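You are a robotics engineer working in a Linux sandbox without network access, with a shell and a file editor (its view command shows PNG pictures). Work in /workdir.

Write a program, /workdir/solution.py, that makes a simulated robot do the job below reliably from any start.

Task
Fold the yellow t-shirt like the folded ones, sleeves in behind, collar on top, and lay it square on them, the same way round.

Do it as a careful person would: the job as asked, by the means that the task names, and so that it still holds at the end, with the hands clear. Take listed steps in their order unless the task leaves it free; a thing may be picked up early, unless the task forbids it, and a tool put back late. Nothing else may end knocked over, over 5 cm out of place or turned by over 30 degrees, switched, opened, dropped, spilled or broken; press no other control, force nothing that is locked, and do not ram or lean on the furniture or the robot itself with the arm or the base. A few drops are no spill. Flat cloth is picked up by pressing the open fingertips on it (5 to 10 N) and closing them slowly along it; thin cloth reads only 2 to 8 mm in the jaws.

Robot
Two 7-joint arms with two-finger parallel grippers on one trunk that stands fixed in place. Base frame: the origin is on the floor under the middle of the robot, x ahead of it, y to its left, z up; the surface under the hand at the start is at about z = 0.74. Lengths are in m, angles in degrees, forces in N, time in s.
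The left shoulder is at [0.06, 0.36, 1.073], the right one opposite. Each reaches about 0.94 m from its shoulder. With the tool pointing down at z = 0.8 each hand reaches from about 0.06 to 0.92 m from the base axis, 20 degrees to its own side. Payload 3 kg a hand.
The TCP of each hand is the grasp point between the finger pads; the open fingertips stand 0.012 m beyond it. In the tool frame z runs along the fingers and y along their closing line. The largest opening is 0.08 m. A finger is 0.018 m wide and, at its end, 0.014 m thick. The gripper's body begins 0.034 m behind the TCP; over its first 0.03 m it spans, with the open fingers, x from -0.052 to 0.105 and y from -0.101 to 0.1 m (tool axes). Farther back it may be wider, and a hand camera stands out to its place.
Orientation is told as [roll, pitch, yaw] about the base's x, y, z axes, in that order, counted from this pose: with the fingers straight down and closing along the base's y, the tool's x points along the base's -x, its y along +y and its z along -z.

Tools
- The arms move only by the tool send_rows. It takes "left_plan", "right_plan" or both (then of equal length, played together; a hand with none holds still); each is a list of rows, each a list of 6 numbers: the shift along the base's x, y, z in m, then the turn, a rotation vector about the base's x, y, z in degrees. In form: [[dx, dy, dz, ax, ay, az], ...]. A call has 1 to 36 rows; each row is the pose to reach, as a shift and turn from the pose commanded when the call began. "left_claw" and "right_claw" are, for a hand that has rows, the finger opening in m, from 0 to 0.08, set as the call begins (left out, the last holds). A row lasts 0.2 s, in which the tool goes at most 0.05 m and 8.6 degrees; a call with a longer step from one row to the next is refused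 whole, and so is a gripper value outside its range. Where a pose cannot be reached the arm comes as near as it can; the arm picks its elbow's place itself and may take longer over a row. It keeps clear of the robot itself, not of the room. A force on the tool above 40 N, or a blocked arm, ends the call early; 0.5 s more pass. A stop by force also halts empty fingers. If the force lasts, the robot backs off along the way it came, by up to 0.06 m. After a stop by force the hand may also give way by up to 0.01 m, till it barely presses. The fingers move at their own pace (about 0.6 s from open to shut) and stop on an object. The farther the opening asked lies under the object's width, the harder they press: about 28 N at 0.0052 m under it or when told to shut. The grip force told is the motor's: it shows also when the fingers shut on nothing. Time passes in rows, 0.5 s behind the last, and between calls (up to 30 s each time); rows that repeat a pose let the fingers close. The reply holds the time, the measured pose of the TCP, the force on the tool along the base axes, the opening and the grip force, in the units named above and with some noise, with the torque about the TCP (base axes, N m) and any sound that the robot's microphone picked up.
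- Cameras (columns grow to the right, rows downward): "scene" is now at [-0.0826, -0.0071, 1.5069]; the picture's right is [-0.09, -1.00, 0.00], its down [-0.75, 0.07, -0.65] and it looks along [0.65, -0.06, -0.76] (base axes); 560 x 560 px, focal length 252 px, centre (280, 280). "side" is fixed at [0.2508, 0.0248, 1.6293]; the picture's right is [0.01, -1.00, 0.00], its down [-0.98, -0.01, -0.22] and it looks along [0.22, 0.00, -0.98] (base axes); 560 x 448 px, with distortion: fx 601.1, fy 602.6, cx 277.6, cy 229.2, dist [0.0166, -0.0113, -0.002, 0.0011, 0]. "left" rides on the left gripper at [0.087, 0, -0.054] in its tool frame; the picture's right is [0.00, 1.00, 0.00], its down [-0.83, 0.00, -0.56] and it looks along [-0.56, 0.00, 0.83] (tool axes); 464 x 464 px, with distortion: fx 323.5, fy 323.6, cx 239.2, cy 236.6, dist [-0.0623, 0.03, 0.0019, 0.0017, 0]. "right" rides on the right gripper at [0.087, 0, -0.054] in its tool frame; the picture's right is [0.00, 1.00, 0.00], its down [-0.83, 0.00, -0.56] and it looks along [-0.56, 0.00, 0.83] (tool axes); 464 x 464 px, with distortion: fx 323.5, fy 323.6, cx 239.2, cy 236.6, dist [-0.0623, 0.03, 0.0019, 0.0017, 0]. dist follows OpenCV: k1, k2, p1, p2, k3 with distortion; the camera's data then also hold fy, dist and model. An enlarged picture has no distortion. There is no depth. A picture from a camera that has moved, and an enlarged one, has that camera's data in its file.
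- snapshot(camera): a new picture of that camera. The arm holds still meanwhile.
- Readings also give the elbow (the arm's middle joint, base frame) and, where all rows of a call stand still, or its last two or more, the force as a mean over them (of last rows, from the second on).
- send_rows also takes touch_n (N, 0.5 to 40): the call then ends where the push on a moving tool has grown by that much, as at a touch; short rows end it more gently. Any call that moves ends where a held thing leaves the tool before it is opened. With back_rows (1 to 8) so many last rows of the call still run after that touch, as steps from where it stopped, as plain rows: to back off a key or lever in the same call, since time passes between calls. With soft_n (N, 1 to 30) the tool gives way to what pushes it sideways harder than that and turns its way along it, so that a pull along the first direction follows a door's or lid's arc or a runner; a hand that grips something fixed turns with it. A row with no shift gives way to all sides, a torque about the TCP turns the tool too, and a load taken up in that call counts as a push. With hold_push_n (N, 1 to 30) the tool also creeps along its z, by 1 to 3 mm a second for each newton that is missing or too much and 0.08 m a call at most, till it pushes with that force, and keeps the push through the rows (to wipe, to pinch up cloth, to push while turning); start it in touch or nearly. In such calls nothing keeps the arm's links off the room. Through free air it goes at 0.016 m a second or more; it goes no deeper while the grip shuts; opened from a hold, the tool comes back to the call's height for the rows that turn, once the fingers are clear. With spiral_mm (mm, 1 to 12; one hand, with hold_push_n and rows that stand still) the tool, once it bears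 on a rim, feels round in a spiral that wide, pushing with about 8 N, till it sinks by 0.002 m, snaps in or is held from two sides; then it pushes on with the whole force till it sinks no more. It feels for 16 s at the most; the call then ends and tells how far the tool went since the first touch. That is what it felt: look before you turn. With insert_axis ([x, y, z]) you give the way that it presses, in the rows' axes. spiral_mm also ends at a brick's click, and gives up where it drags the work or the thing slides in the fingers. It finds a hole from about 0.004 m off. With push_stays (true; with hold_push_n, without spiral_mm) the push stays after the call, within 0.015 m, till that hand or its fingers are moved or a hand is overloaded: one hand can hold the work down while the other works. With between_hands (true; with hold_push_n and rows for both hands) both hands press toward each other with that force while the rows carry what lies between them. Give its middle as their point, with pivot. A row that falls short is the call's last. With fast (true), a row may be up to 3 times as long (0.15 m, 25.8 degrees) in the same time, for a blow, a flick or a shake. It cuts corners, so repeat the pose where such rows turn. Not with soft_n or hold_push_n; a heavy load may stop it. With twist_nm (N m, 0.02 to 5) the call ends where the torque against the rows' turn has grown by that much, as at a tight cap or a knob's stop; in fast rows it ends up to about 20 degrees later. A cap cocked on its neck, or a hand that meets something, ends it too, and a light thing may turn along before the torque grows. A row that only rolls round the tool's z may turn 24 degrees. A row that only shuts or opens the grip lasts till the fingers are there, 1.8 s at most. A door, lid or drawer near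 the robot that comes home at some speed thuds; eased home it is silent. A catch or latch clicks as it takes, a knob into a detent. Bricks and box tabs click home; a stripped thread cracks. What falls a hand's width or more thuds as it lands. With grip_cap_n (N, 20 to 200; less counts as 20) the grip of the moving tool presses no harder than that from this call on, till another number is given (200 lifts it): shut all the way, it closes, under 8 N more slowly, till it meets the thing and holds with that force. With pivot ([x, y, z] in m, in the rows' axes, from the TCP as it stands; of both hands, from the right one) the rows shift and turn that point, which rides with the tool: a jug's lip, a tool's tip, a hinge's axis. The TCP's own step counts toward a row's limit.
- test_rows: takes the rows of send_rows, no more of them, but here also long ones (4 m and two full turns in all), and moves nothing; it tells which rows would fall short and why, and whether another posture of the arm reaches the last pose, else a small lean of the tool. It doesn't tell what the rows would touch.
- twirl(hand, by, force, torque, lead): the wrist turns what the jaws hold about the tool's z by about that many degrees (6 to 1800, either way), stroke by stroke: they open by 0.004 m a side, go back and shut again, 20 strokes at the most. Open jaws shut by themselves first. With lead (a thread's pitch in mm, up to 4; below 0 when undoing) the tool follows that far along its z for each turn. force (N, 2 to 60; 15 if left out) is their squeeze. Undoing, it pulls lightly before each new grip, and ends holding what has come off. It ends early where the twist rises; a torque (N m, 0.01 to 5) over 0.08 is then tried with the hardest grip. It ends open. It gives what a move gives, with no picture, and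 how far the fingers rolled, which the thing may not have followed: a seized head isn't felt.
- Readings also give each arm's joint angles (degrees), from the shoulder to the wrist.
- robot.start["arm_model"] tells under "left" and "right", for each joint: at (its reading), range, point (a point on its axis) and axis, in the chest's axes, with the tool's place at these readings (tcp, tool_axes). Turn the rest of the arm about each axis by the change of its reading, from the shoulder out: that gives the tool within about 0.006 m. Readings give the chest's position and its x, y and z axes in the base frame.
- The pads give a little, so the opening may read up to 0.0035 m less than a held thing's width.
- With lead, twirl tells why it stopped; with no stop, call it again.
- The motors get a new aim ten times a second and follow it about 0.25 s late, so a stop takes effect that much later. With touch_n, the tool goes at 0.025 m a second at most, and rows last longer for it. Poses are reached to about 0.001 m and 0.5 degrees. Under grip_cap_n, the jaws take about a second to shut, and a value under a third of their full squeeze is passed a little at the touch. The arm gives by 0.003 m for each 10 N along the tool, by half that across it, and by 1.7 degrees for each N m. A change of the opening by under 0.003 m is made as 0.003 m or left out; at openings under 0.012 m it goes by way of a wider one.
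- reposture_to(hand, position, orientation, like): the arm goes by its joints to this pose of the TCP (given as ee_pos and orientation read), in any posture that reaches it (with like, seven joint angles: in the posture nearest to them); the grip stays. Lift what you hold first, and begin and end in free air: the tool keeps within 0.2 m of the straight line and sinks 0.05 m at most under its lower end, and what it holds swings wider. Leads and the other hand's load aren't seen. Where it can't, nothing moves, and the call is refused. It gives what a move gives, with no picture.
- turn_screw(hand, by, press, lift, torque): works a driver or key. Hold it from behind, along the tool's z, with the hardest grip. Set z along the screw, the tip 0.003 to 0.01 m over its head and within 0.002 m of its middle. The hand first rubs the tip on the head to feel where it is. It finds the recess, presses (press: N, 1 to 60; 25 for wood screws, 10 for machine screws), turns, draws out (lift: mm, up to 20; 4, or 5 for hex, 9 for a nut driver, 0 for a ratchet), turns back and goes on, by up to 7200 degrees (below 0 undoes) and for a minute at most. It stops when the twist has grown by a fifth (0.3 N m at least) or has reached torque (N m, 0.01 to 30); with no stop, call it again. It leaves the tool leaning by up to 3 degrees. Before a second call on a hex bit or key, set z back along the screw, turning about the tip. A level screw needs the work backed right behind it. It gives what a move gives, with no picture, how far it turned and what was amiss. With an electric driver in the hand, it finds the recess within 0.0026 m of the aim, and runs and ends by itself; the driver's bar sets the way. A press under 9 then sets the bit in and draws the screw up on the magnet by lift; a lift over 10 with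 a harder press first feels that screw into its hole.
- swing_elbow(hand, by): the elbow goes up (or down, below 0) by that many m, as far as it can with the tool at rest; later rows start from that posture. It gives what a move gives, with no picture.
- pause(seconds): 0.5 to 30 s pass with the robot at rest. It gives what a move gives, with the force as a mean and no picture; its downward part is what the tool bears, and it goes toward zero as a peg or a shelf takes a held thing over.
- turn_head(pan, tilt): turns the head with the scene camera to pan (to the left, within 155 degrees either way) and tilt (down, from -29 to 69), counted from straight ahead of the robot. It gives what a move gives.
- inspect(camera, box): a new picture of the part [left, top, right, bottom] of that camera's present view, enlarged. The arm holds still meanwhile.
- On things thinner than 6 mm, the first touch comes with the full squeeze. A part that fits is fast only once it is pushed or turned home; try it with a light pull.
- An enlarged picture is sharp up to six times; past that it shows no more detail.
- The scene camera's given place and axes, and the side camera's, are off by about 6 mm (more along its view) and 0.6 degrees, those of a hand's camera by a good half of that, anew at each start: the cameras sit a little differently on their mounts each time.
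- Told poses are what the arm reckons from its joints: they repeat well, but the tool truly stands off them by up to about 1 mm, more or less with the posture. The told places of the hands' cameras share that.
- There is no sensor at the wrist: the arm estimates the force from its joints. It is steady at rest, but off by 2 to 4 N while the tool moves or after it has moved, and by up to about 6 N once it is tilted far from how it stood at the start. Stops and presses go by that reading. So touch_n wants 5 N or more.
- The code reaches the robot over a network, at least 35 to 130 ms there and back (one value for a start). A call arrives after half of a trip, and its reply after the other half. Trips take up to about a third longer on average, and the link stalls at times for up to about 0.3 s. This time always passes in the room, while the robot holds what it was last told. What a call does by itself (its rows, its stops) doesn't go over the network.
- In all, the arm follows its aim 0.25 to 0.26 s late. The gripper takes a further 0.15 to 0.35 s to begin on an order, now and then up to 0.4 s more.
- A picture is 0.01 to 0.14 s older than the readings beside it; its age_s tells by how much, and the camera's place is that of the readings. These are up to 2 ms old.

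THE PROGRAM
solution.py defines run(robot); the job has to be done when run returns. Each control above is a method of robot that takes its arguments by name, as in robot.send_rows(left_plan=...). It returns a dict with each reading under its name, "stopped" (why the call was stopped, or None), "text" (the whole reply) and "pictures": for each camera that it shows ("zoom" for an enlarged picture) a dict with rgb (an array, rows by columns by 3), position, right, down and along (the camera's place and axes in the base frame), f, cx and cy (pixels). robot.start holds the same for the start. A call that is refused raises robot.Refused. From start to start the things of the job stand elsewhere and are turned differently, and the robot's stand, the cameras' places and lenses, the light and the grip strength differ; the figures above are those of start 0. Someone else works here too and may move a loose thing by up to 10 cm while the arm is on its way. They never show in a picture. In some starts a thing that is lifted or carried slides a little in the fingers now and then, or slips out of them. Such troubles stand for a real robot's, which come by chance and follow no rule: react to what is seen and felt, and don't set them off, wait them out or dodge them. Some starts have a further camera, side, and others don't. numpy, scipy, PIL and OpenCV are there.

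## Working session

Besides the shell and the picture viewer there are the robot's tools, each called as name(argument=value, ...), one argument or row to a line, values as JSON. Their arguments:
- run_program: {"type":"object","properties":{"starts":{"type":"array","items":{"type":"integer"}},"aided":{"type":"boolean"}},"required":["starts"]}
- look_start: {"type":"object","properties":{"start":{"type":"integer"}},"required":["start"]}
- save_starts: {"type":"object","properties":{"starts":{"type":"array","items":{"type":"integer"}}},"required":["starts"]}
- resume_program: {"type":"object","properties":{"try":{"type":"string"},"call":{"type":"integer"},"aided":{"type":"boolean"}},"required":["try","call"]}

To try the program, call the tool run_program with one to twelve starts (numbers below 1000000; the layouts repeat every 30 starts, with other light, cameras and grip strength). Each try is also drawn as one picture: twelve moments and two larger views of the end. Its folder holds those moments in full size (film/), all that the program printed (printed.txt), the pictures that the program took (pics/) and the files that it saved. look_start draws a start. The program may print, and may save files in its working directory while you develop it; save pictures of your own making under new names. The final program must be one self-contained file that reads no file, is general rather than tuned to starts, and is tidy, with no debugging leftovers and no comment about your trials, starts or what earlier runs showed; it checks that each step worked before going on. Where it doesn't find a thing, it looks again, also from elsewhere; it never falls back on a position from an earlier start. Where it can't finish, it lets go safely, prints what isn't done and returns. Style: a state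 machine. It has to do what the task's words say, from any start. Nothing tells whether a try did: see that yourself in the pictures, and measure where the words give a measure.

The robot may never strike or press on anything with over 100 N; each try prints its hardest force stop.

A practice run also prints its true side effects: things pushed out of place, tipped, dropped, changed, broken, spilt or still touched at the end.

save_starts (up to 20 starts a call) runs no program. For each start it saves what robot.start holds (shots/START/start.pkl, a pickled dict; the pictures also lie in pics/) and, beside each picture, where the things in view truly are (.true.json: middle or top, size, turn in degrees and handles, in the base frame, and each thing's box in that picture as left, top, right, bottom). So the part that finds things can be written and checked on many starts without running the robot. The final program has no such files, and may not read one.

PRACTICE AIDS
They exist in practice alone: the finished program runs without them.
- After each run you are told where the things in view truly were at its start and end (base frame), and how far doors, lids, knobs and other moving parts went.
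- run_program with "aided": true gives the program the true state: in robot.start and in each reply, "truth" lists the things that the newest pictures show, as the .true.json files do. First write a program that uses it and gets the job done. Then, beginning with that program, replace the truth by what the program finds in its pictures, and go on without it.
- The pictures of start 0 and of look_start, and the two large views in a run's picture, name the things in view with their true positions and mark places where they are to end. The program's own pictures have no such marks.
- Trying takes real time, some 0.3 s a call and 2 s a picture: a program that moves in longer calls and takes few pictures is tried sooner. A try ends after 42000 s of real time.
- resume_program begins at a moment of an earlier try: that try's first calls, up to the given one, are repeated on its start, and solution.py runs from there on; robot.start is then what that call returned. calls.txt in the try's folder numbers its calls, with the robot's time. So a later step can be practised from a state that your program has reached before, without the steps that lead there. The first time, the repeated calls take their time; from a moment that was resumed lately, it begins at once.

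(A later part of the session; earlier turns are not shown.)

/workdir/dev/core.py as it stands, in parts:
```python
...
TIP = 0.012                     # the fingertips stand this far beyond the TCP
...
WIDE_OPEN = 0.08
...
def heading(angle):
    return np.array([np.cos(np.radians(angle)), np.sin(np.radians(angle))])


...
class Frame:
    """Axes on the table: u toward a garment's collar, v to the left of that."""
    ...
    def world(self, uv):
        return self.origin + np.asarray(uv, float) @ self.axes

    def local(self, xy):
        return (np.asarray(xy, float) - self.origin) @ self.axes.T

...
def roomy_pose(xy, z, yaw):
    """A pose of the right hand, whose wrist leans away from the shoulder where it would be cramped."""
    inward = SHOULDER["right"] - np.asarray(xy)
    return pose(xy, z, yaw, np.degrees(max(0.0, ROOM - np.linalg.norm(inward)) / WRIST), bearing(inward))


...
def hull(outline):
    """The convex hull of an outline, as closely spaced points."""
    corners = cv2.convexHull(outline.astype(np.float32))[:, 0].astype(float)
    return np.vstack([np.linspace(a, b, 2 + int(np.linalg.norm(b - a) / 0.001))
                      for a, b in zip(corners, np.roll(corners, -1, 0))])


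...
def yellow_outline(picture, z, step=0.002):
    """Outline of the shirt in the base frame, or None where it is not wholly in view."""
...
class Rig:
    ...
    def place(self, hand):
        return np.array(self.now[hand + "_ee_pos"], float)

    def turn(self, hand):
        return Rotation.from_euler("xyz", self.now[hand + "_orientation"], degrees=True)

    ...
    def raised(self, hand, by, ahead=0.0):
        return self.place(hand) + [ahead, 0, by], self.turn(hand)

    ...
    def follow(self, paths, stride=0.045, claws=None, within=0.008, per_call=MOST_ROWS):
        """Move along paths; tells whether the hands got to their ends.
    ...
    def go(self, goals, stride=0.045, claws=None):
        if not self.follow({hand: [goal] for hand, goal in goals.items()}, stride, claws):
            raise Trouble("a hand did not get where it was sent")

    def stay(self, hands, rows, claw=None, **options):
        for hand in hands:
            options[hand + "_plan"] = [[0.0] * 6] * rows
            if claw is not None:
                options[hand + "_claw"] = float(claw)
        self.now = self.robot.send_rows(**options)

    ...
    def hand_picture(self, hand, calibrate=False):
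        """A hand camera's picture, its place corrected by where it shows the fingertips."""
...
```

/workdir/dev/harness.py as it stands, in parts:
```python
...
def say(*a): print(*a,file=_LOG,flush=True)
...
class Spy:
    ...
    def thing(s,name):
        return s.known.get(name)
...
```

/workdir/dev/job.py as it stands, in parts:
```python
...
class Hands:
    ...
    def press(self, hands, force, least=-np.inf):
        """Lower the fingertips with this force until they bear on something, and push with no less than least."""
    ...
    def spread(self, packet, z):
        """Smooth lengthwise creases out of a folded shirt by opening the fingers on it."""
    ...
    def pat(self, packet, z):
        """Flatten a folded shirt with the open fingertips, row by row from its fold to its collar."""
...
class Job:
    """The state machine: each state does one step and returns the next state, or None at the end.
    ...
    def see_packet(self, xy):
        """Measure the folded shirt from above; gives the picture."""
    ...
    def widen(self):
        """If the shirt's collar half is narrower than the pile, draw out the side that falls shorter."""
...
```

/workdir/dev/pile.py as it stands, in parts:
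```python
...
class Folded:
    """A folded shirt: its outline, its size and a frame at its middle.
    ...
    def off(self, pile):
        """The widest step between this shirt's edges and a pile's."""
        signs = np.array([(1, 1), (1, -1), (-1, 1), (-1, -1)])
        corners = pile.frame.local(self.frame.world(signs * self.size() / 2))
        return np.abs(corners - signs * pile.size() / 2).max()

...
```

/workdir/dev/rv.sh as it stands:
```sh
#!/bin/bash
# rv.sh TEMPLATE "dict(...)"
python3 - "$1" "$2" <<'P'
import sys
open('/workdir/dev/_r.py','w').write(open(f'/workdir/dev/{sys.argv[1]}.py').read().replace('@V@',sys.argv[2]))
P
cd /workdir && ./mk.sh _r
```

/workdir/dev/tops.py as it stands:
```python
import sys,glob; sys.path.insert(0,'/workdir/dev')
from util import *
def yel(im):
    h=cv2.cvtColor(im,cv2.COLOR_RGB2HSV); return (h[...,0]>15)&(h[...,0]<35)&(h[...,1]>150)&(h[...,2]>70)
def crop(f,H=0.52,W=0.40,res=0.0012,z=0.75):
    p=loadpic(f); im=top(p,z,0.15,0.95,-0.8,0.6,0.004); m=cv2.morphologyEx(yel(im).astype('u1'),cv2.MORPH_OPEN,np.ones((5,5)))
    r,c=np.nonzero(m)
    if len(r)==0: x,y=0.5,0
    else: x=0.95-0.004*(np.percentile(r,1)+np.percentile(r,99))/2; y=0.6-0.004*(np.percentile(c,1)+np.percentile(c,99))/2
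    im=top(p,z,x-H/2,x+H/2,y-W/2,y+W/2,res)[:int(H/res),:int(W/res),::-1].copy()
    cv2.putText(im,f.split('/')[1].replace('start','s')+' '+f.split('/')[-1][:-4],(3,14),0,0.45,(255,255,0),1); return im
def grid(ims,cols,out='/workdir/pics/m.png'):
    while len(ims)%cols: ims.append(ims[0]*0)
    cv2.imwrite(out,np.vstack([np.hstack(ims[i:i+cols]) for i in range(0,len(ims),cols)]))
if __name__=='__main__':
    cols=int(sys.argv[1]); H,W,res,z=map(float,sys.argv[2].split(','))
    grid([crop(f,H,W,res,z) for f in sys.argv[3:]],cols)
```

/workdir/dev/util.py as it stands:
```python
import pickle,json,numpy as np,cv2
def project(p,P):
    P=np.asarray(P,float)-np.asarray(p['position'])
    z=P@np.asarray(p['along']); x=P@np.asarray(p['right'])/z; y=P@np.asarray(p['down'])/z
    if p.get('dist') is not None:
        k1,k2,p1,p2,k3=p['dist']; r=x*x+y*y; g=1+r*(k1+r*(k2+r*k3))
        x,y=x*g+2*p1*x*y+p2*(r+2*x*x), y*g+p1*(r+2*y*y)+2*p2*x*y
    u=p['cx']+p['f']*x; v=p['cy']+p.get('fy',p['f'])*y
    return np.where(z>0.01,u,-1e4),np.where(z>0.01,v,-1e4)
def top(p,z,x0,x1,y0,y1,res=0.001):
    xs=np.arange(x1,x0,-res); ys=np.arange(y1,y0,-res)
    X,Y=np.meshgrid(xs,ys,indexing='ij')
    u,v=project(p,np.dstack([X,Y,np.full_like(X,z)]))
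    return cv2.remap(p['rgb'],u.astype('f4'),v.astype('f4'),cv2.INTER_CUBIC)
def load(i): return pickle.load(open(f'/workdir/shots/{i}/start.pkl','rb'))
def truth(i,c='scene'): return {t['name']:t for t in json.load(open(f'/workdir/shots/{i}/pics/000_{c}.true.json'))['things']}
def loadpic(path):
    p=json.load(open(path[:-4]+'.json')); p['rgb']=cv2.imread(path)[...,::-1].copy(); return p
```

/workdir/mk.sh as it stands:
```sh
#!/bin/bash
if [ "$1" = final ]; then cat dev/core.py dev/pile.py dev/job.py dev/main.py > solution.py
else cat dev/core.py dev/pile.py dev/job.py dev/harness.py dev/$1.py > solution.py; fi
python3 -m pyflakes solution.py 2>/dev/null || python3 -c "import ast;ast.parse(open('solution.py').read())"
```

View /workdir/pics/m.png

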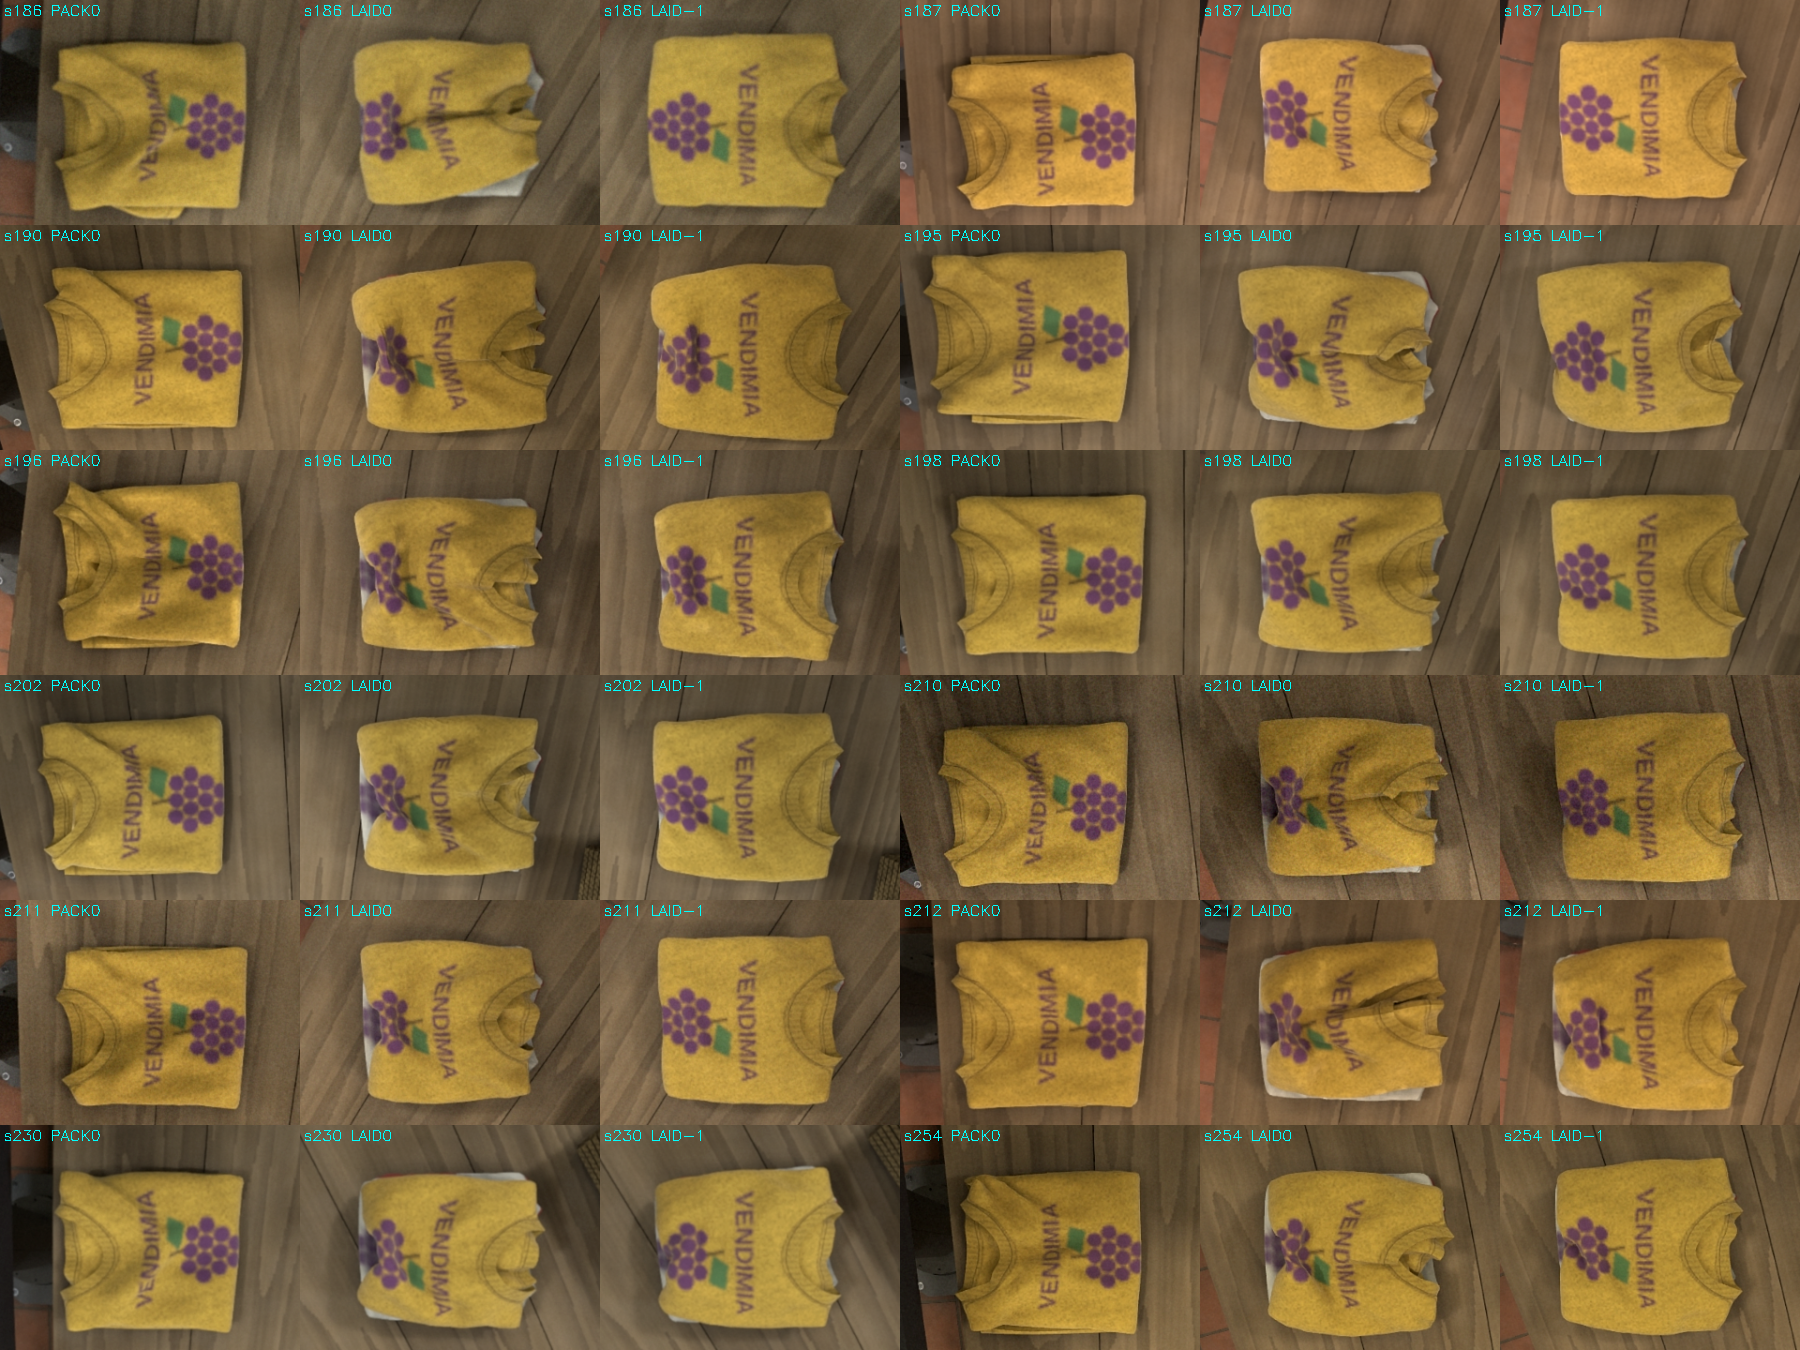

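```bash
cd /workdir; cat dev/shots.py; ls runs/047_start212 runs/047_start212/film; ls runs/047_start212/pics | tail -4; grep -l "top 0\.[0-9]" runs/*/log.txt | tail -30 | while read f; do echo $f $(grep ^LAID $f | sed 's/.*top //' | tr '\n' ' '); done
```

```text
"""shots.py RUN cols size tag[:n],... [starts] : the right-hand picture taken just before the n-th log line with this tag"""
import sys,glob,cv2,re,numpy as np
run,cols,size=sys.argv[1],int(sys.argv[2]),int(sys.argv[3]); tags=[(t.split(':')+['0'])[:2] for t in sys.argv[4].split(',')]
S=sys.argv[5:] or sorted((d.split('start')[1] for d in glob.glob(f'runs/{run}_start*')),key=int); ims=[]
for s in S:
    d=f'runs/{run}_start{s}'; L=open(d+'/log.txt').read().split('\n'); fs=sorted(glob.glob(d+'/pics/*right.png'))
    for tag,n in tags:
        idx=[i for i,l in enumerate(L) if l.startswith(tag)]; im=np.zeros((size*3//4,size,3),'u1')
        if len(idx)>int(n)>=-len(idx):
            k=sum(1 for l in L[:idx[int(n)]] if "snapshot {'camera': 'right'}" in l); snaps=fs[1:]
            if snaps:
                im=cv2.imread(snaps[k-1])[40:280,80:400]; im=cv2.resize(im,(size,size*3//4),interpolation=cv2.INTER_AREA)
                g=min(2.0,max(1,190/np.percentile(im[...,2],97))); im=np.clip(im*g,0,255).astype('u1')
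        cv2.putText(im,f's{s} {tag[:4]}{n}',(3,15),0,0.5,(255,255,0),1); ims.append(im)
while len(ims)%cols: ims.append(ims[0]*0)
cv2.imwrite('pics/m.png',np.vstack([np.hstack(ims[i:i+cols]) for i in range(0,len(ims),cols)]))
runs/047_start212:
calls.txt
film
film.png
log.txt
pics
printed.txt
solution.py

runs/047_start212/film:
00_0s.png
01_15s.png
02_33s.png
03_55s.png
04_72s.png
05_90s.png
06_107s.png
07_126s.png
08_140s.png
09_180s.png
10_212s.png
11_241s.png
153_right.json
153_right.png
182_right.json
182_right.png
runs/019_start47/log.txt 0.824 0.816 0.835 0.819 0.827 0.82
runs/019_start51/log.txt 0.828 0.82 0.823 0.814
runs/019_start56/log.txt 0.826 0.815 0.834 0.816 0.835 0.817
runs/019_start57/log.txt 0.826 0.815 0.836 0.821 0.838 0.825
runs/019_start59/log.txt 0.84 0.832 0.839 0.826 0.833 0.821
runs/022_start63/log.txt 0.836 0.827 0.815
runs/022_start65/log.txt 0.827 0.825 0.816
runs/022_start68/log.txt 0.83 0.829 0.815
runs/022_start73/log.txt 0.837 0.836 0.815
runs/022_start74/log.txt 0.828 0.825 0.815
runs/022_start76/log.txt 0.819 0.815 0.811
runs/022_start77/log.txt 0.834 0.83 0.816
runs/022_start81/log.txt 0.831 0.828 0.812
runs/022_start84/log.txt 0.83 0.829 0.817
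runs/022_start86/log.txt 0.838 0.837 0.812
runs/022_start87/log.txt 0.832 0.827 0.814
runs/022_start89/log.txt 0.835 0.834 0.812
runs/026_start132/log.txt 0.835 0.832 0.815
runs/026_start60/log.txt 0.837 0.833 0.817
runs/026_start61/log.txt 0.833 0.832 0.812
runs/026_start62/log.txt 0.835 0.833 0.838 0.838 0.819
runs/026_start66/log.txt 0.829 0.824 0.82 0.811
runs/026_start67/log.txt 0.836 0.834 0.815
runs/026_start79/log.txt 0.829 0.828 0.81
runs/026_start80/log.txt 0.835 0.831 0.829
runs/026_start82/log.txt
runs/026_start83/log.txt 0.838 0.838 0.823
runs/026_start85/log.txt 0.833 0.831 0.813
runs/026_start88/log.txt 0.838 0.828 0.827 0.814
runs/036_start170/log.txt 0.842
```

View /workdir/runs/047_start212/film.png

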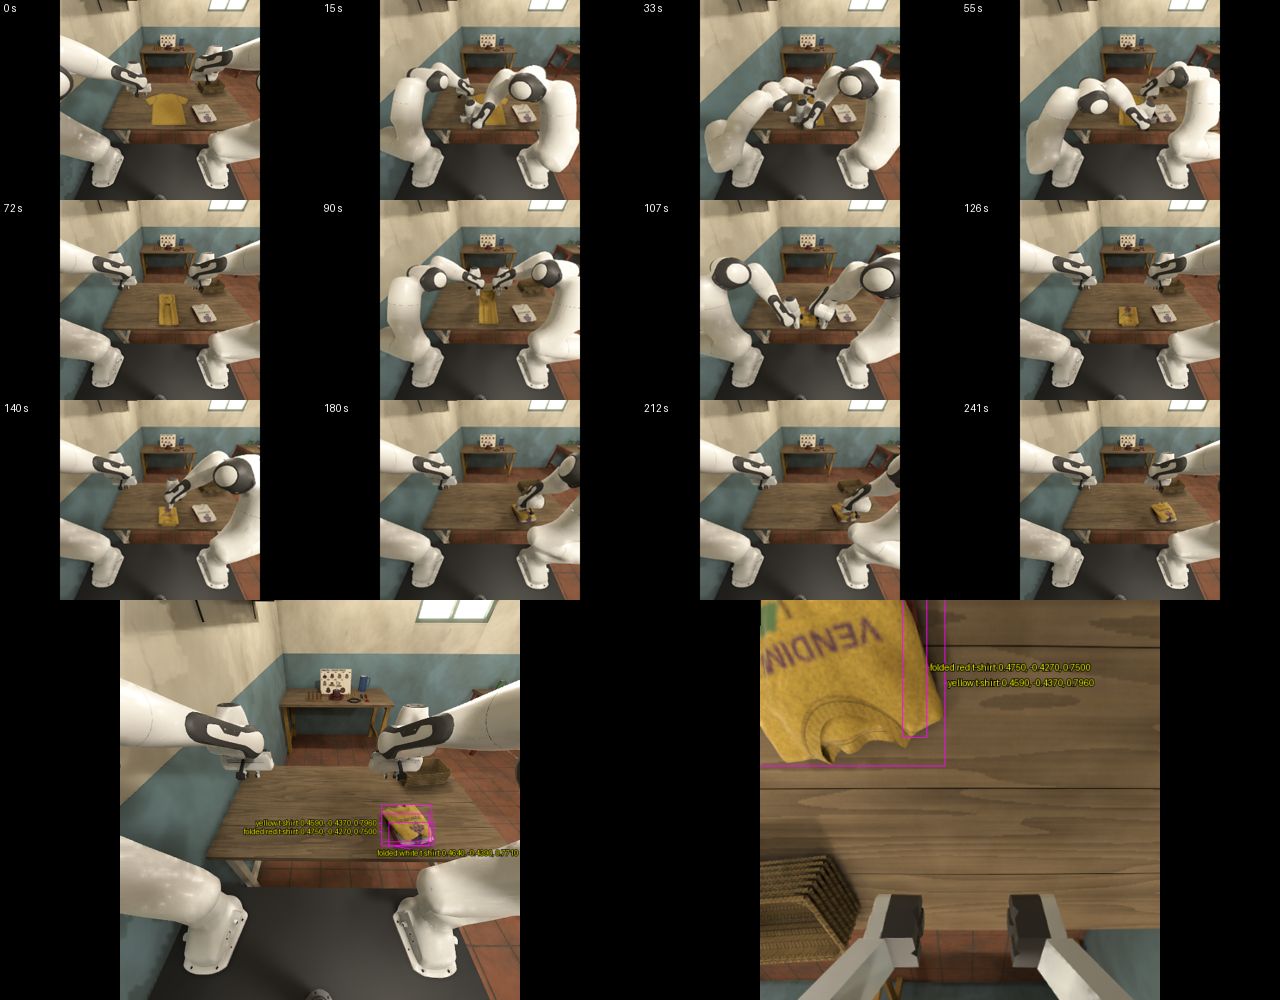

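```bash
cd /workdir; for f in dev/r[1-8].py dev/e12.py dev/e13.py dev/tops.py; do echo "## $f"; cut -c1-230 $f; done | head -190
```

```text
## dev/r1.py
def experiment(spy):
    V=dict(lean=0,height=0.032,shift=-0.018,drag=0.04,style='plain',claw=0.06,sweep=0.04,sink=0.0,pat=0); V.update(@V@); say(V); globals().update(V)
    rig=Rig(spy); rig.upright={'left':[11.8,-2.5,5,135.9,0.1,46.6,16.7],'right':[11.3,0.9,4.5,126,-0.1,53.1,15.8]}
    frame=Frame((0.462,-0.406),-18); pz=0.77; hang=0.220-0.046+0.01
    rig.travel('left',pose(frame.world((-0.05,0.36)),0.87,frame.angle-90,30,frame.angle-90)); rig.stay(['left'],1,claw=0.08)
    base=rig.hand_picture('left'); n=[0]
    def shot():
        c,r=project(base,[*frame.world((-0.03,0)),0.80]); n[0]+=1
        p=spy.inspect(camera='left',box=[int(c-130),int(r-75),int(c+130),int(r+55)])['pictures']['zoom']
        cv2.imwrite(f'side{n[0]}.png',np.ascontiguousarray(p['rgb'][::-1,::-1,::-1]))
    high=rig.place('right')[2]; yaw=frame.angle-90
    end=0.11-hang+0.01+shift; begin=0.11+0.016+drag; touch=high-0.025; low=pz+TIP+height
    lay=[pose(frame.world((begin+(end-begin)*part,0)),touch+(low-touch)*min(1,part*1.1),yaw,lean*min(1,1.5*part),frame.angle) for part in (0,0.33,0.67,0.9,1)]
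    rig.follow({'right':lay},stride=0.02)
    way=np.append(heading(frame.angle+180),0); up=np.array([0,0,1.0])
    P,T=lay[-1]
    if style=='plain':
        rig.stay(['right'],2,claw=claw)
    elif style=='sweep':
        rig.stay(['right'],1,claw=claw)
        rig.follow({'right':[(P+way*sweep/4-up*sink,T),(P+way*sweep-up*sink,T)]},stride=0.02)
    elif style=='press':
        rig.stay(['right'],7,hold_push_n=3); rig.stay(['right'],3,claw=claw)
    rig.follow({'right':[rig.raised('right',0.04),rig.raised('right',0.1)]},stride=0.03); shot()
    def measure():
        p=rig.look_down(frame.origin,1.15,frame.angle-90); cv2.imwrite(f'top{n[0]}.png',p['rgb'][60:300,90:390,::-1])
        f=Folded(hull(yellow_outline(p,pz+0.022)),frame.angle); t=spy.thing('yellow'); print(V['style'],folded(f,frame),t['top_z'],t['centre'][2],t['lies_open']); return f
    f=measure()
    for force,gap,turn,pts in pat or ():
        for u,v in pts:
            xy=f.frame.world((u,v)); rig.follow({'right':[pose(xy,0.85,yaw+turn),pose(xy,0.812,yaw+turn)]},claws={'right':gap}); rig.stay(['right'],6,hold_push_n=force); rig.follow({'right':[pose(xy,0.85,yaw+turn)]})
        shot(); f=measure()
## dev/r2.py
def experiment(spy):
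    V=dict(r=0.03,s=0.01,axle=0.10,low=0.018,climb=0.055,top=0.035,length=0.211,shift=-0.018,pile=((0.559,-0.566),-18),shots=1); V.update(@V@); say(V); globals().update(V)
    rig=Rig(spy); rig.upright={'left':[11.8,-2.5,5,135.9,0.1,46.6,16.7],'right':[11.3,0.9,4.5,126,-0.1,53.1,15.8]}
    frame=Frame(*pile); pz=0.769; rig.head_picture(); n=[0]
    def shot():
        c=rig.place('right')[:2]+0.07*heading(rig.now['right_orientation'][2]+90); n[0]+=1
        cv2.imwrite(f'top{n[0]}.png',rig.head_zoom(c+np.array([(0.03,0.03),(-0.03,-0.03)]))['rgb'][...,::-1]); w=spy.thing('white'); print(w and (w['centre'][:2],w['yaw']),end=' ')
    a0=(rig.now['right_orientation'][2]+90)%360; A0=rig.place('right')[:2]+axle*heading(a0); ap=frame.angle
    C0=A0+r*heading(a0+90); C1=frame.world((-length/2+0.05+shift+axle+s,r)); ae=bearing(C0-C1)
    def at(C,a,z,back=0): return pose(C-r*heading(a+90)+(back-axle)*heading(a),z+TIP,a-90)
    rig.follow({'right':[at(C0,a,TABLE+low) for a in np.linspace(a0,ae,8)]},stride=0.015); shot()
    D=np.linalg.norm(C0-C1)
    rig.follow({'right':[at(C1,ae,TABLE+low+0.015,min(D,0.36)),at(C1,ae,pz+climb,min(D,0.28)),at(C1,ae,pz+climb,0.17)]},stride=0.015); shot()
    rig.follow({'right':[at(C1,ae,pz+top,0.08),at(C1,ae,pz+top)]},stride=0.015); shot()
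    rig.follow({'right':[at(C1,a,pz+top) for a in np.linspace(ae,ap,12)]+[at(C1,ap,pz+0.03,-s)]},stride=0.015); shot()
    rig.stay(['right'],2,claw=0.022); rig.follow({'right':[rig.raised('right',0.04),rig.raised('right',0.1)]},stride=0.03)
    p=rig.look_down(frame.origin,1.15,frame.angle-90); cv2.imwrite(f'top9.png',p['rgb'][60:300,90:390,::-1])
    f=Folded(hull(yellow_outline(p,pz+0.022)),frame.angle); t=spy.thing('yellow'); print(folded(f,frame),t['top_z'],t['centre'][2],t['lies_open'])
## dev/r3.py
def experiment(spy):
    V=@V@; say(V)
    j=Job(spy); rig=j.rig; rig.upright={'left':[11.8,-2.5,5.0,135.9,0.1,46.6,16.7],'right':[11.3,0.9,4.5,126.0,-0.1,53.1,15.8]}
    out=-6.5; P={h:Pinch(rig.place(h)[:2]+0.014*heading(out),out,out-SIDE[h]*90,SHOULDER_BITE,-0.003) for h in HANDS}
    z=TABLE+2*CLOTH
    if V.get('reshut'): rig.stay(['right'],3,claw=0)
    if V.get('lift'):
        for _ in range(3): rig.follow({'right':[rig.raised('right',0.002)]})
    if V.get('again'):
        p=P['right']; p.opening+=V['again'][0]; p.cover+=V['again'][1]; p.at=p.at+V['again'][2]*heading(out+90)
        rig.follow({'right':[rig.raised('right',0.003)]}); rig.stay(['right'],1,claw=p.opening); rig.go({'right':rig.raised('right',0.03)})
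        j.hands.pinch({'right':p},z)
    hinge=Frame((0.5595,0.0745),out)
    try: j.hands.turn_over(P,hinge,{h:p.arc(hinge,0.014,0.028,spread=12,tilt=15) for h,p in P.items()},0.024,0.055,lean=20)
    except Trouble as e: say('TROUBLE',e); j.hands.let_go(TABLE)
    rig.look_down((0.5,0.085),TABLE+0.44,out-90); say('END')
## dev/r4.py
def experiment(spy):
    V=dict(pile=((0.529,-0.573),-25.6),z=0.768,steps='d',u=0.04,inset=0.018,force=7,gap=0.04,least=0.01,more=0.0); V.update(@V@); say(V)
    j=Job(spy); rig=j.rig; rig.upright={'left':[11.8,-2.5,5.0,135.9,0.1,46.6,16.7],'right':[11.3,0.9,4.5,126.0,-0.1,53.1,15.8]}
    f=Frame(*V['pile']); j.pile=Folded(hull(f.world(np.array([(1,1),(1,-1),(-1,-1),(-1,1)])*[0.1115,0.091])),f.angle); j.pile_z=V['z']; j.collar=f.angle
    def short(side,u):
        return j.pile.width/2-side*edge(j.pile.frame.local(j.packet.outline),1,side,u-0.03,u+0.03)
    def see():
        j.see_packet(f.origin); s=[[round(short(s,u),3) for u in (-0.05,0.05)] for s in (1,-1)]; say('SHORTS',s); print(f'{j.packet.width:.3f} off {j.packet.off(j.pile):.3f}',s,end=' | ')
    see()
    for c in V['steps']:
        if c=='s': j.hands.spread(j.packet,j.pile_z)
        if c=='p': j.hands.pat(j.packet,j.pile_z)
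        if c=='d':
            side=max((1,-1),key=lambda s:short(s,0.05)); d=short(side,0.05)
            if d>V['least']:
                at=Frame(f.world((V['u'],side*(j.pile.width/2-d-V['inset']))),f.angle+side*90)
                j.hands.draw_out(at,d+V['more'],j.pile_z,V['force'],V['gap'])
        see()
## dev/r5.py
def experiment(spy):
    V=dict(pile=((0.529,-0.573),-25.6),z=0.768,length=0.213,over=-0.02,top=0.015,drag=0.024,bulge=1,eye=((0.74,-0.16),-100)); V.update(@V@); say(V)
    global RUN_UP; RUN_UP=V['over']
    j=Job(spy); rig=j.rig; rig.upright={'left':[11.8,-2.5,5.0,135.9,0.1,46.6,16.7],'right':[11.3,0.9,4.5,126.0,-0.1,53.1,15.8]}
    f=Frame(*V['pile']); j.pile=Folded(hull(f.world(np.array([(1,1),(1,-1),(-1,-1),(-1,1)])*[0.111,0.091])),f.angle); z=j.pile_z=V['z']; j.collar=f.angle; length=V['length']
    j.hands.carry(f,length); say('GAP',rig.gap('right'))
    rig.travel('left',pose(V['eye'][0],0.93,V['eye'][1],38,V['eye'][1])); n=[0]
    def shot():
        p=rig.hand_picture('left'); c,r=project(p,np.append(f.world((0.05,0)),0.86)); n[0]+=1
        cv2.imwrite(f'side{n[0]}.png',spy.inspect(camera='left',box=[int(max(0,c-115)),int(max(0,r-115)),int(c+115),int(r+115)])['pictures']['zoom']['rgb'][::-1,::-1,::-1])
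    hang,yaw=length-CARRY_BITE,f.angle-90; grip=CARRY_BITE-GATHERED-length/2
    a,b=np.array((length/2+V['over'],hang+V['top'])),np.array((grip+V['drag'],0.03)); P=[]
    for q in np.linspace(0,1,7):
        P.append(V['bulge']*np.array([a[0]+(b[0]-a[0])*np.sin(q*np.pi/2),b[1]+(a[1]-b[1])*np.cos(q*np.pi/2)])+(1-V['bulge'])*(a+(b-a)*q))
    P=[roomy_pose(f.world((u,0)),z+TIP+h,yaw) for u,h in P+[(grip,0.03)]]
    for part in (P[:1],P[1:3],P[3:5],P[5:]):
        rig.follow({'right':part},stride=0.02); shot()
    j.hands.release({'right':(P[-1],f.angle+180)},0.024); rig.travel('left',pose(PARK['left'][:2],1.03))
    try: j.see_packet(f.origin); print(folded(j.packet,f))
    except Trouble as e: print(e)
## dev/r6.py
def experiment(spy):
    V=dict(pile=((0.526,-0.574),-25.8),z=0.7727,length=0.228,cap=30,eye=((0.74,-0.16),-100)); V.update(@V@); say(V)
    j=Job(spy); rig=j.rig; rig.upright={'left':[11.8,-2.5,5.0,135.9,0.1,46.6,16.7],'right':[11.3,0.9,4.5,126.0,-0.1,53.1,15.8]}
    f=Frame(*V['pile']); j.pile=Folded(hull(f.world(np.array([(1,1),(1,-1),(-1,-1),(-1,1)])*[0.111,0.091])),f.angle); z=j.pile_z=V['z']; j.collar=f.angle; length=V['length']; n=[0]
    def shot(at=None):
        p=rig.hand_picture('left'); c,r=project(p,rig.place('right')-[0,0,0.11] if at is None else at); n[0]+=1
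        cv2.imwrite(f'side{n[0]}.png',spy.inspect(camera='left',box=[int(max(0,c-125)),int(max(0,r-125)),int(min(463,c+125)),int(min(463,r+125))])['pictures']['zoom']['rgb'][::-1,::-1,::-1])
    def head():
        p=rig.head_picture(); c,r=project(p,rig.place('right')-[0,0,0.11]); n[0]+=1
        cv2.imwrite(f'side{n[0]}.png',spy.inspect(camera='scene',box=[int(c-60),int(r-60),int(c+60),int(r+60)])['pictures']['zoom']['rgb'][...,::-1]); tell(spy,'hang',Frame(rig.place('right')[:2],rig.now['right_orientation'][2]+90
    head()
    if V['cap']:
        rig.stay(['right'],5,claw=0,grip_cap_n=V['cap']); head()
    j.hands.carry(f,length); say('GAP',rig.gap('right'))
    rig.travel('left',pose(V['eye'][0],0.93,V['eye'][1],38,V['eye'][1])); shot(); head()
    j.hands.lay(f,length,z); rig.travel('left',pose(PARK['left'][:2],1.03))
    try: j.see_packet(f.origin); print(folded(j.packet,f))
    except Trouble as e: print(e)
## dev/r7.py
def experiment(spy):
    V=dict(pile=((0.526,-0.574),-25.8),length=0.228,cap=30,wait=3,stride=0.012,parts=8); V.update(@V@); say(V)
    j=Job(spy); rig=j.rig; f=Frame(*V['pile']); length=V['length']
    def head():
        rig.head_picture(); t=spy.thing('yellow'); say('HANG',rig.place('right')[2]-np.array(t['own_corners']+[t['neck']])[:,2])
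    if V['cap']: rig.stay(['right'],5,claw=0,grip_cap_n=V['cap'])
    for i in range(V['wait']): rig.stay(['right'],10); head()
    start,over=rig.place('right'),f.world((length/2+RUN_UP,0)); first,last=rig.now['right_orientation'][2],wrap(f.angle-90)
    for part in np.arange(1,V['parts']+1)/V['parts']:
        rig.follow({'right':[pose(start[:2]+(over-start[:2])*part,start[2],first+(last-first)*part)]},stride=V['stride']); head()
## dev/r8.py
def experiment(spy):
    V=dict(cap=0,legs=()); V.update(@V@); say(V)
    j=Job(spy); rig=j.rig
    def head():
        rig.head_picture(); t=spy.thing('yellow'); say('HANG',rig.place('right')[2]-np.array(t['own_corners']+[t['neck']])[:,2])
    if V['cap']: rig.stay(['right'],5,claw=0,grip_cap_n=V['cap'])
    head()
    for xy,yaws,stride in V['legs']:
        start=rig.place('right'); xy=start[:2] if xy is None else np.array(xy)
        rig.follow({'right':[pose(start[:2]+(xy-start[:2])*(i+1)/len(yaws),start[2],y) for i,y in enumerate(yaws)]},stride=stride); head()
## dev/e12.py
def experiment(spy):
    k=which(spy)
    V={12:None,19:('arc',2,'right',3),20:('arc',2,'left',6),22:('arc',2,'right',8),23:('arc',2,'left',11),25:('arc',0,'left',4),28:('arc',0,'right',9),
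       0:('arc',1,'right',8),1:('arc',1,'left',5),2:('lay',(0.035,0),8),6:('lay',(-0.01,0.035),0),7:('lift',)}[k]
    say(k,dict(f=V)); n=[0]; follow=Rig.follow; lay=Hands.lay; over=Hands.turn_over
    def drop(g,h): g.stay([h],2,claw=0.03); g.stay([h],2,claw=0); say('DROPPED',h,g.gap(h))
    if V and V[0]=='arc':
        def turn_over(s,pinches,hinge,arcs,*a,**kw):
            if n[0]==V[1]:
                def f(g,paths,*a,**kw):
                    Rig.follow=follow; g.follow({h:p[:V[3]] for h,p in paths.items()},within=0.025); drop(g,V[2]); return False
                Rig.follow=f
            n[0]+=1
            return over(s,pinches,hinge,arcs,*a,**kw)
        Hands.turn_over=turn_over
    if V and V[0]=='lay':
        def l(s,frame,*a):
            Hands.lay=lay; return lay(s,frame.moved(V[1],V[2]),*a)
        Hands.lay=l
    if V and V[0]=='lift':
        def f(g,paths,*a,**kw):
            if list(paths)==['right'] and g.gap('right')<0.012 and paths['right'][-1][0][2]>0.95:
                Rig.follow=follow; p=paths['right'][0]; g.follow({'right':[(g.place('right')+0.5*(p[0]-g.place('right')),p[1])]}); drop(g,'right'); return False
            return follow(g,paths,*a,**kw)
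        Rig.follow=f
    Job(spy).run()
## dev/e13.py
def arc2(p,hinge,slack,landing,spread,tilt,ramp,pre):
    reach,along=hinge.local(p.anchor()); lead=hinge.local(p.pose(0)[0][:2])-[slack+reach,along]; poses=[]
    for part in np.arange(0,15)/14:
        cos,sin=np.cos(np.pi*part),np.sin(np.pi*part)
        xy=hinge.world([slack+reach*cos,along]+lead*max(0.0,1-2*part))
        place,turn=pose(xy,TABLE+0.02+TIP+0.002+0.7*reach*sin+landing*part,p.yaw,pre+(spread-pre)*min(1.0,ramp*part),p.yaw)
        poses.append((place,leaning(tilt*part**2,hinge.angle)*turn))
    return poses
def experiment(spy):
    V=VAR[which(spy)]; say('VAR',V); rig=Rig(spy); H=Hands(rig)
    for k in V.get('geos',(12,24,20,11,28,21,8,14)):
        l,r,a=GEO[k]; P={h:Pinch(np.array(x)+0.014*heading(a),a,a-SIDE[h]*90,SHOULDER_BITE,-0.003) for h,x in zip(HANDS,(l,r))}
```

```bash
cd /workdir; sed -n '/STATE lay_down/,$p' runs/047_start212/log.txt | cut -c1-150 | head -60; tail -5 runs/047_start212/calls.txt | cut -c1-200
```

```text
STATE lay_down
#105 send t=159.6 w=2717 | r [0.399,-0.446,0.816] [0,0,-80] Fz=1.8 gap=6.6 g=15 E=[0.16,-0.39,1.38] 
#106 send t=160.7 w=2763 right_=0.024 | r [0.399,-0.446,0.816] [0,0,-80] Fz=1.7 gap=23.8 g=0 E=[0.16,-0.39,1.38] 
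#107 send t=162.1 w=2805 | r [0.387,-0.447,0.842] [0,0,-80] Fz=-1.4 gap=23.8 g=0 E=[0.12,-0.37,1.39] 
#108 send t=163.0 w=2833 | r [0.386,-0.447,0.877] [0,0,-80] Fz=-0.6 gap=23.8 g=0 E=[0.08,-0.35,1.4] 
#109 repo t=165.0 w=2840 | r [0.472,-0.493,1.066] [0,23,-80] Fz=-1.7 gap=23.8 g=0 E=[0.08,-0.36,1.4] 
#110 snapshot {'camera': 'right'}
LAID d=[0.006 0.008] a=4.5 0.205x0.170 fill 0.94 out 0.002 off 0.022 bare 0 None
STATE smooth
#111 send t=167.0 w=2858 right_=0.04 | r [0.526,-0.477,0.827] [0,0,-75] Fz=0.4 gap=39.9 g=0 E=[0.22,-0.42,1.35] 
#112 send t=168.9 w=2932 hold_p=7.0 | r [0.526,-0.477,0.813] [0,0,-75] Fz=0.6 gap=39.9 g=0 E=[0.23,-0.42,1.35] 
#113 send t=170.5 w=2984 | r [0.532,-0.501,0.812] [0,0,-75] Fz=-0.3 gap=39.9 g=0 E=[0.23,-0.43,1.34] 
#114 send t=171.4 w=3007 | r [0.532,-0.5,0.863] [0,0,-75] Fz=-1.1 gap=39.9 g=0 E=[0.2,-0.41,1.37] 
DRAW -75 0.024
#115 repo t=173.4 w=3011 | r [0.48,-0.482,1.066] [0,23,-75] Fz=-0.9 gap=39.9 g=0 E=[0.09,-0.36,1.4] 
#116 snapshot {'camera': 'right'}
LAID d=[0.004 0.006] a=2.9 0.205x0.179 fill 0.93 out 0.002 off 0.017 bare 0 None
#117 send t=176.7 w=3019 right_=0.035 | r [0.464,-0.428,0.866] [0,0,13] Fz=-0.7 gap=34.7 g=0 E=[0.14,-0.37,1.39] 
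#118 send t=177.6 w=3032 | r [0.464,-0.428,0.826] [0,0,13] Fz=-1.7 gap=34.7 g=0 E=[0.18,-0.39,1.37] 
#119 send t=179.6 w=3096 hold_p=7.0 | r [0.464,-0.428,0.809] [0,0,13] Fz=0.6 gap=34.7 g=0 E=[0.2,-0.4,1.37] 
#120 send t=181.1 w=3161 right_=0.08 | r [0.464,-0.427,0.809] [0,0,13] Fz=0.6 gap=79.4 g=0 E=[0.2,-0.4,1.37] 
#121 send t=182.1 w=3190 | r [0.464,-0.428,0.865] [0,0,13] Fz=-2.0 gap=79.4 g=0 E=[0.15,-0.38,1.39] 
#122 send t=183.6 w=3198 right_=0.035 | r [0.514,-0.416,0.867] [0,0,13] Fz=-0.5 gap=35.3 g=0 E=[0.18,-0.38,1.38] 
#123 send t=184.3 w=3209 | r [0.514,-0.416,0.827] [0,0,13] Fz=-1.3 gap=35.3 g=0 E=[0.21,-0.4,1.36] 
#124 send t=186.3 w=3280 hold_p=7.0 | r [0.514,-0.416,0.808] [0,0,13] Fz=0.7 gap=35.3 g=0 E=[0.22,-0.4,1.35] 
#125 send t=188.1 w=3338 right_=0.08 | r [0.514,-0.416,0.808] [0,0,13] Fz=0.5 gap=79.4 g=0 E=[0.22,-0.4,1.35] 
#126 send t=189.1 w=3364 | r [0.514,-0.417,0.865] [0,0,13] Fz=-1.1 gap=80.1 g=0 E=[0.18,-0.39,1.38] 
#127 repo t=191.2 w=3376 | r [0.477,-0.485,1.066] [0,23,-77] Fz=0.5 gap=80.1 g=0 E=[0.08,-0.36,1.4] 
#128 snapshot {'camera': 'right'}
LAID d=[0.006 0.002] a=1.3 0.205x0.185 fill 0.92 out 0.002 off 0.016 bare 0 None
STATE flatten
#129 send t=194.9 w=3398 right_=0.08 | r [0.386,-0.477,0.828] [0,0,12] Fz=-1.5 gap=80.1 g=0 E=[0.14,-0.39,1.39] 
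#130 send t=196.9 w=3465 hold_p=12.0 | r [0.387,-0.477,0.803] [0,0,12] Fz=7.8 gap=80.1 g=0 E=[0.17,-0.41,1.38] 
#131 send t=198.8 w=3542 hold_p=12.0 | r [0.387,-0.477,0.802] [1,0,12] Fz=12.5 gap=80.1 g=0 E=[0.17,-0.41,1.38] 
#132 send t=200.4 w=3580 right_=0.08 | r [0.373,-0.419,0.827] [-1,0,11] Fz=-0.1 gap=80.1 g=0 E=[0.13,-0.37,1.39] 
#133 send t=202.5 w=3645 hold_p=12.0 | r [0.373,-0.42,0.799] [-1,0,11] Fz=1.4 gap=80.1 g=0 E=[0.17,-0.4,1.38] 
#134 send t=204.5 w=3714 hold_p=12.0 | r [0.374,-0.42,0.796] [-2,0,11] Fz=10.6 gap=79.8 g=0 E=[0.17,-0.4,1.38] 
#135 send t=206.2 w=3766 right_=0.08 | r [0.422,-0.41,0.823] [1,0,12] Fz=0.1 gap=80.1 g=0 E=[0.16,-0.39,1.38] 
#136 send t=208.1 w=3848 hold_p=12.0 | r [0.422,-0.41,0.803] [0,0,12] Fz=7.6 gap=79.8 g=0 E=[0.18,-0.4,1.37] 
#137 send t=209.7 w=3895 right_=0.08 | r [0.433,-0.468,0.825] [1,0,12] Fz=1.3 gap=80.1 g=0 E=[0.17,-0.41,1.38] 
#138 send t=211.7 w=3971 hold_p=12.0 | r [0.434,-0.467,0.803] [1,0,12] Fz=7.6 gap=80.1 g=0 E=[0.19,-0.42,1.37] 
#139 send t=213.6 w=4069 hold_p=12.0 | r [0.434,-0.467,0.802] [1,0,12] Fz=12.0 gap=80.1 g=0 E=[0.19,-0.42,1.37] 
#140 send t=215.3 w=4115 right_=0.08 | r [0.481,-0.458,0.825] [-1,0,11] Fz=-0.6 gap=80.1 g=0 E=[0.19,-0.42,1.37] 
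#141 send t=217.2 w=4175 hold_p=12.0 | r [0.482,-0.458,0.802] [0,0,11] Fz=8.7 gap=79.8 g=0 E=[0.21,-0.43,1.36] 
#142 send t=219.2 w=4238 hold_p=12.0 | r [0.482,-0.458,0.801] [0,0,11] Fz=12.2 gap=80.1 g=0 E=[0.21,-0.43,1.35] 
#143 send t=220.9 w=4268 right_=0.08 | r [0.47,-0.4,0.824] [0,0,12] Fz=0.4 gap=80.1 g=0 E=[0.19,-0.4,1.37] 
#144 send t=222.8 w=4310 hold_p=12.0 | r [0.47,-0.4,0.802] [-1,0,11] Fz=8.3 gap=79.8 g=0 E=[0.21,-0.41,1.36] 
#145 send t=224.5 w=4338 right_=0.08 | r [0.521,-0.39,0.826] [0,0,11] Fz=-2.5 gap=80.1 g=0 E=[0.21,-0.41,1.36] 
#146 send t=226.5 w=4386 hold_p=12.0 | r [0.521,-0.39,0.803] [0,0,11] Fz=9.3 gap=79.8 g=0 E=[0.23,-0.41,1.35] 
#147 send t=228.4 w=4435 hold_p=12.0 | r [0.521,-0.39,0.802] [-1,0,11] Fz=11.7 gap=79.8 g=0 E=[0.23,-0.41,1.35] 
#148 send t=230.0 w=4456 right_=0.08 | r [0.532,-0.448,0.824] [1,0,11] Fz=0.0 gap=80.1 g=0 E=[0.22,-0.43,1.35] 
#149 send t=231.9 w=4494 hold_p=12.0 | r [0.532,-0.448,0.801] [1,0,11] Fz=11.9 gap=79.8 g=0 E=[0.23,-0.44,1.34] 
#150 send t=233.9 w=4540 hold_p=12.0 | r [0.532,-0.448,0.801] [1,0,12] Fz=13.7 gap=79.8 g=0 E=[0.24,-0.44,1.34] 
#151 send t=234.8 w=4558 | r [0.531,-0.448,0.857] [0,0,11] Fz=0.7 gap=80.1 g=0 E=[0.19,-0.41,1.37] 
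STATE check_pile
#152 repo t=237.0 w=4561 | r [0.478,-0.488,1.066] [0,23,-79] Fz=-2.4 gap=80.1 g=0 E=[0.08,-0.36,1.4] 
#153 snapshot {'camera': 'right'}
LAID d=[0.009 0.004] a=2.0 0.212x0.192 fill 0.92 out 0.002 off 0.018 bare 0 None
#154 send t=238.5 w=4565 left_c=0.03 right_=0.03 | l [0.53,0.3,1.03] [0,0,0] Fz=-0.8 gap=30.1 g=0 E=[0.09,0.36,1.4] | r [0.478,-0.488,1.066] [0,23,-78
#155 send t=239.2 w=4566 | l [0.53,0.3,1.03] [0,0,0] Fz=-0.8 gap=30.1 g=0 E=[0.09,0.36,1.4] | r [0.478,-0.488,1.066] [0,23,-78] Fz=-2.3 gap=30.4 g=0 E
152 237.0 s reposture_to
153 237.0 s snapshot
154 238.5 s send_rows
155 239.2 s send_rows
156 241.2 s reposture_to
```

```bash
cd /workdir; for s in 212 190 254 196; do echo $s; grep ^PILE runs/047_start$s/log.txt | tail -1; grep -B3 'STATE flatten' runs/047_start$s/log.txt | head -2 | cut -c1-100;  grep -B2 'STATE smooth' runs/047_start$s/log.txt | head -1 | cut -c1-100; done
cat > dev/r12.py <<'E'
def experiment(spy):
    V=dict(steps='fp',inset=0.025,far=0.025,force=7,least=-9,gap=0.03,z=0.771); V.update(@V@); say(V)
    j=Job(spy); rig=j.rig; H=j.hands; rig.upright={'left':[11.8,-2.5,5.0,135.9,0.1,46.6,16.7],'right':[11.3,0.9,4.5,126.0,-0.1,53.1,15.8]}
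    f=Frame(*V['pile']); j.pile=Folded(hull(f.world(np.array([(1,1),(1,-1),(-1,-1),(-1,1)])*[0.1115,0.091])),f.angle); z=j.pile_z=V['z']; j.collar=f.angle
    def see(c):
        j.see_packet(f.origin); p=j.packet; w=spy.thing('white'); pts=f.local(p.outline); own=f.local(yellow_outline(rig.hand_picture('right'),z+0.022))
        print(c,f"{p.length*1000:.0f}x{p.width*1000:.0f} fill {p.fill:.2f} off {p.off(j.pile)*1000:.0f} top {spy.thing('yellow')['top_z']}",w and w['centre'][:2],end=' | ')
    see('0')
    for c in V['steps']:
        P=j.packet; F=P.frame
        if c=='s': H.spread(P,z)
        if c=='w': j.widen()
        if c=='p': H.pat(P,z)
        if c=='f':
            xy=F.world((-P.length/2+V['inset'],0))
            rig.follow({'right':[roomy_pose(xy,z+TIP+h,F.angle) for h in (0.09,0.045)]},claws={'right':V['gap']})
            H.press(['right'],V['force'],V['least'])
            rig.follow({'right':[(rig.place('right')+[*heading(F.angle+180)*V['far'],0],rig.turn('right'))]},stride=0.005)
            rig.go({'right':rig.raised('right',0.05)})
        if c=='o':
            xy=F.world((-P.length/2+V['inset'],0))
            rig.follow({'right':[roomy_pose(xy,z+TIP+h,F.angle-90) for h in (0.09,0.045)]},claws={'right':V['gap']})
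            H.press(['right'],V['force'],V['least'])
            rig.stay(['right'],2,claw=WIDE_OPEN)
            rig.go({'right':rig.raised('right',0.05)})
        see(c)
E
sed -i 's/ pts=f.local(p.outline); own=f.local(yellow_outline(rig.hand_picture(.right.),z+0.022))//' dev/r12.py
```

```text
212
PILE True d=[ 0.461 -0.435] a=10.1 0.222x0.181 fill 0.95 0.7745249674487544 [0.01  0.    0.    0.001]
#127 repo t=191.2 w=3376 | r [0.477,-0.485,1.066] [0,23,-77] Fz=0.5 gap=80.1 g=0 E=[0.08,-0.36,1.4] 
#128 snapshot {'camera': 'right'}
#110 snapshot {'camera': 'right'}
190
PILE True d=[ 0.452 -0.479] a=24.2 0.224x0.182 fill 0.95 0.7713264727879253 [0.011 0.    0.    0.001]
#122 repo t=185.7 w=3148 | r [0.483,-0.529,1.066] [0,23,-61] Fz=-0.4 gap=79.7 g=0 E=[0.11,-0.39,1.39
#123 snapshot {'camera': 'right'}
#111 snapshot {'camera': 'right'}
254
PILE True d=[ 0.439 -0.577] a=-14.4 0.222x0.181 fill 0.95 0.7666947404698485 [0.01  0.    0.    0.001]
#124 repo t=209.4 w=3646 | r [0.425,-0.643,1.067] [0,23,-108] Fz=0.0 gap=80.1 g=0 E=[0.08,-0.39,1.4]
#125 snapshot {'camera': 'right'}
#113 snapshot {'camera': 'right'}
196
PILE True d=[ 0.491 -0.558] a=10.4 0.222x0.182 fill 0.95 0.7698669414586773 [0.011 0.    0.    0.001]
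#121 repo t=191.8 w=3333 | r [0.502,-0.616,1.066] [0,23,-80] Fz=-2.4 gap=80.1 g=0 E=[0.15,-0.42,1.38
#122 snapshot {'camera': 'right'}
#110 snapshot {'camera': 'right'}
```

```bash
cd /workdir; dev/rv.sh r12 "dict(pile=((0.461,-0.435),10.1),steps='fp')"
```

```text
(no output)
```

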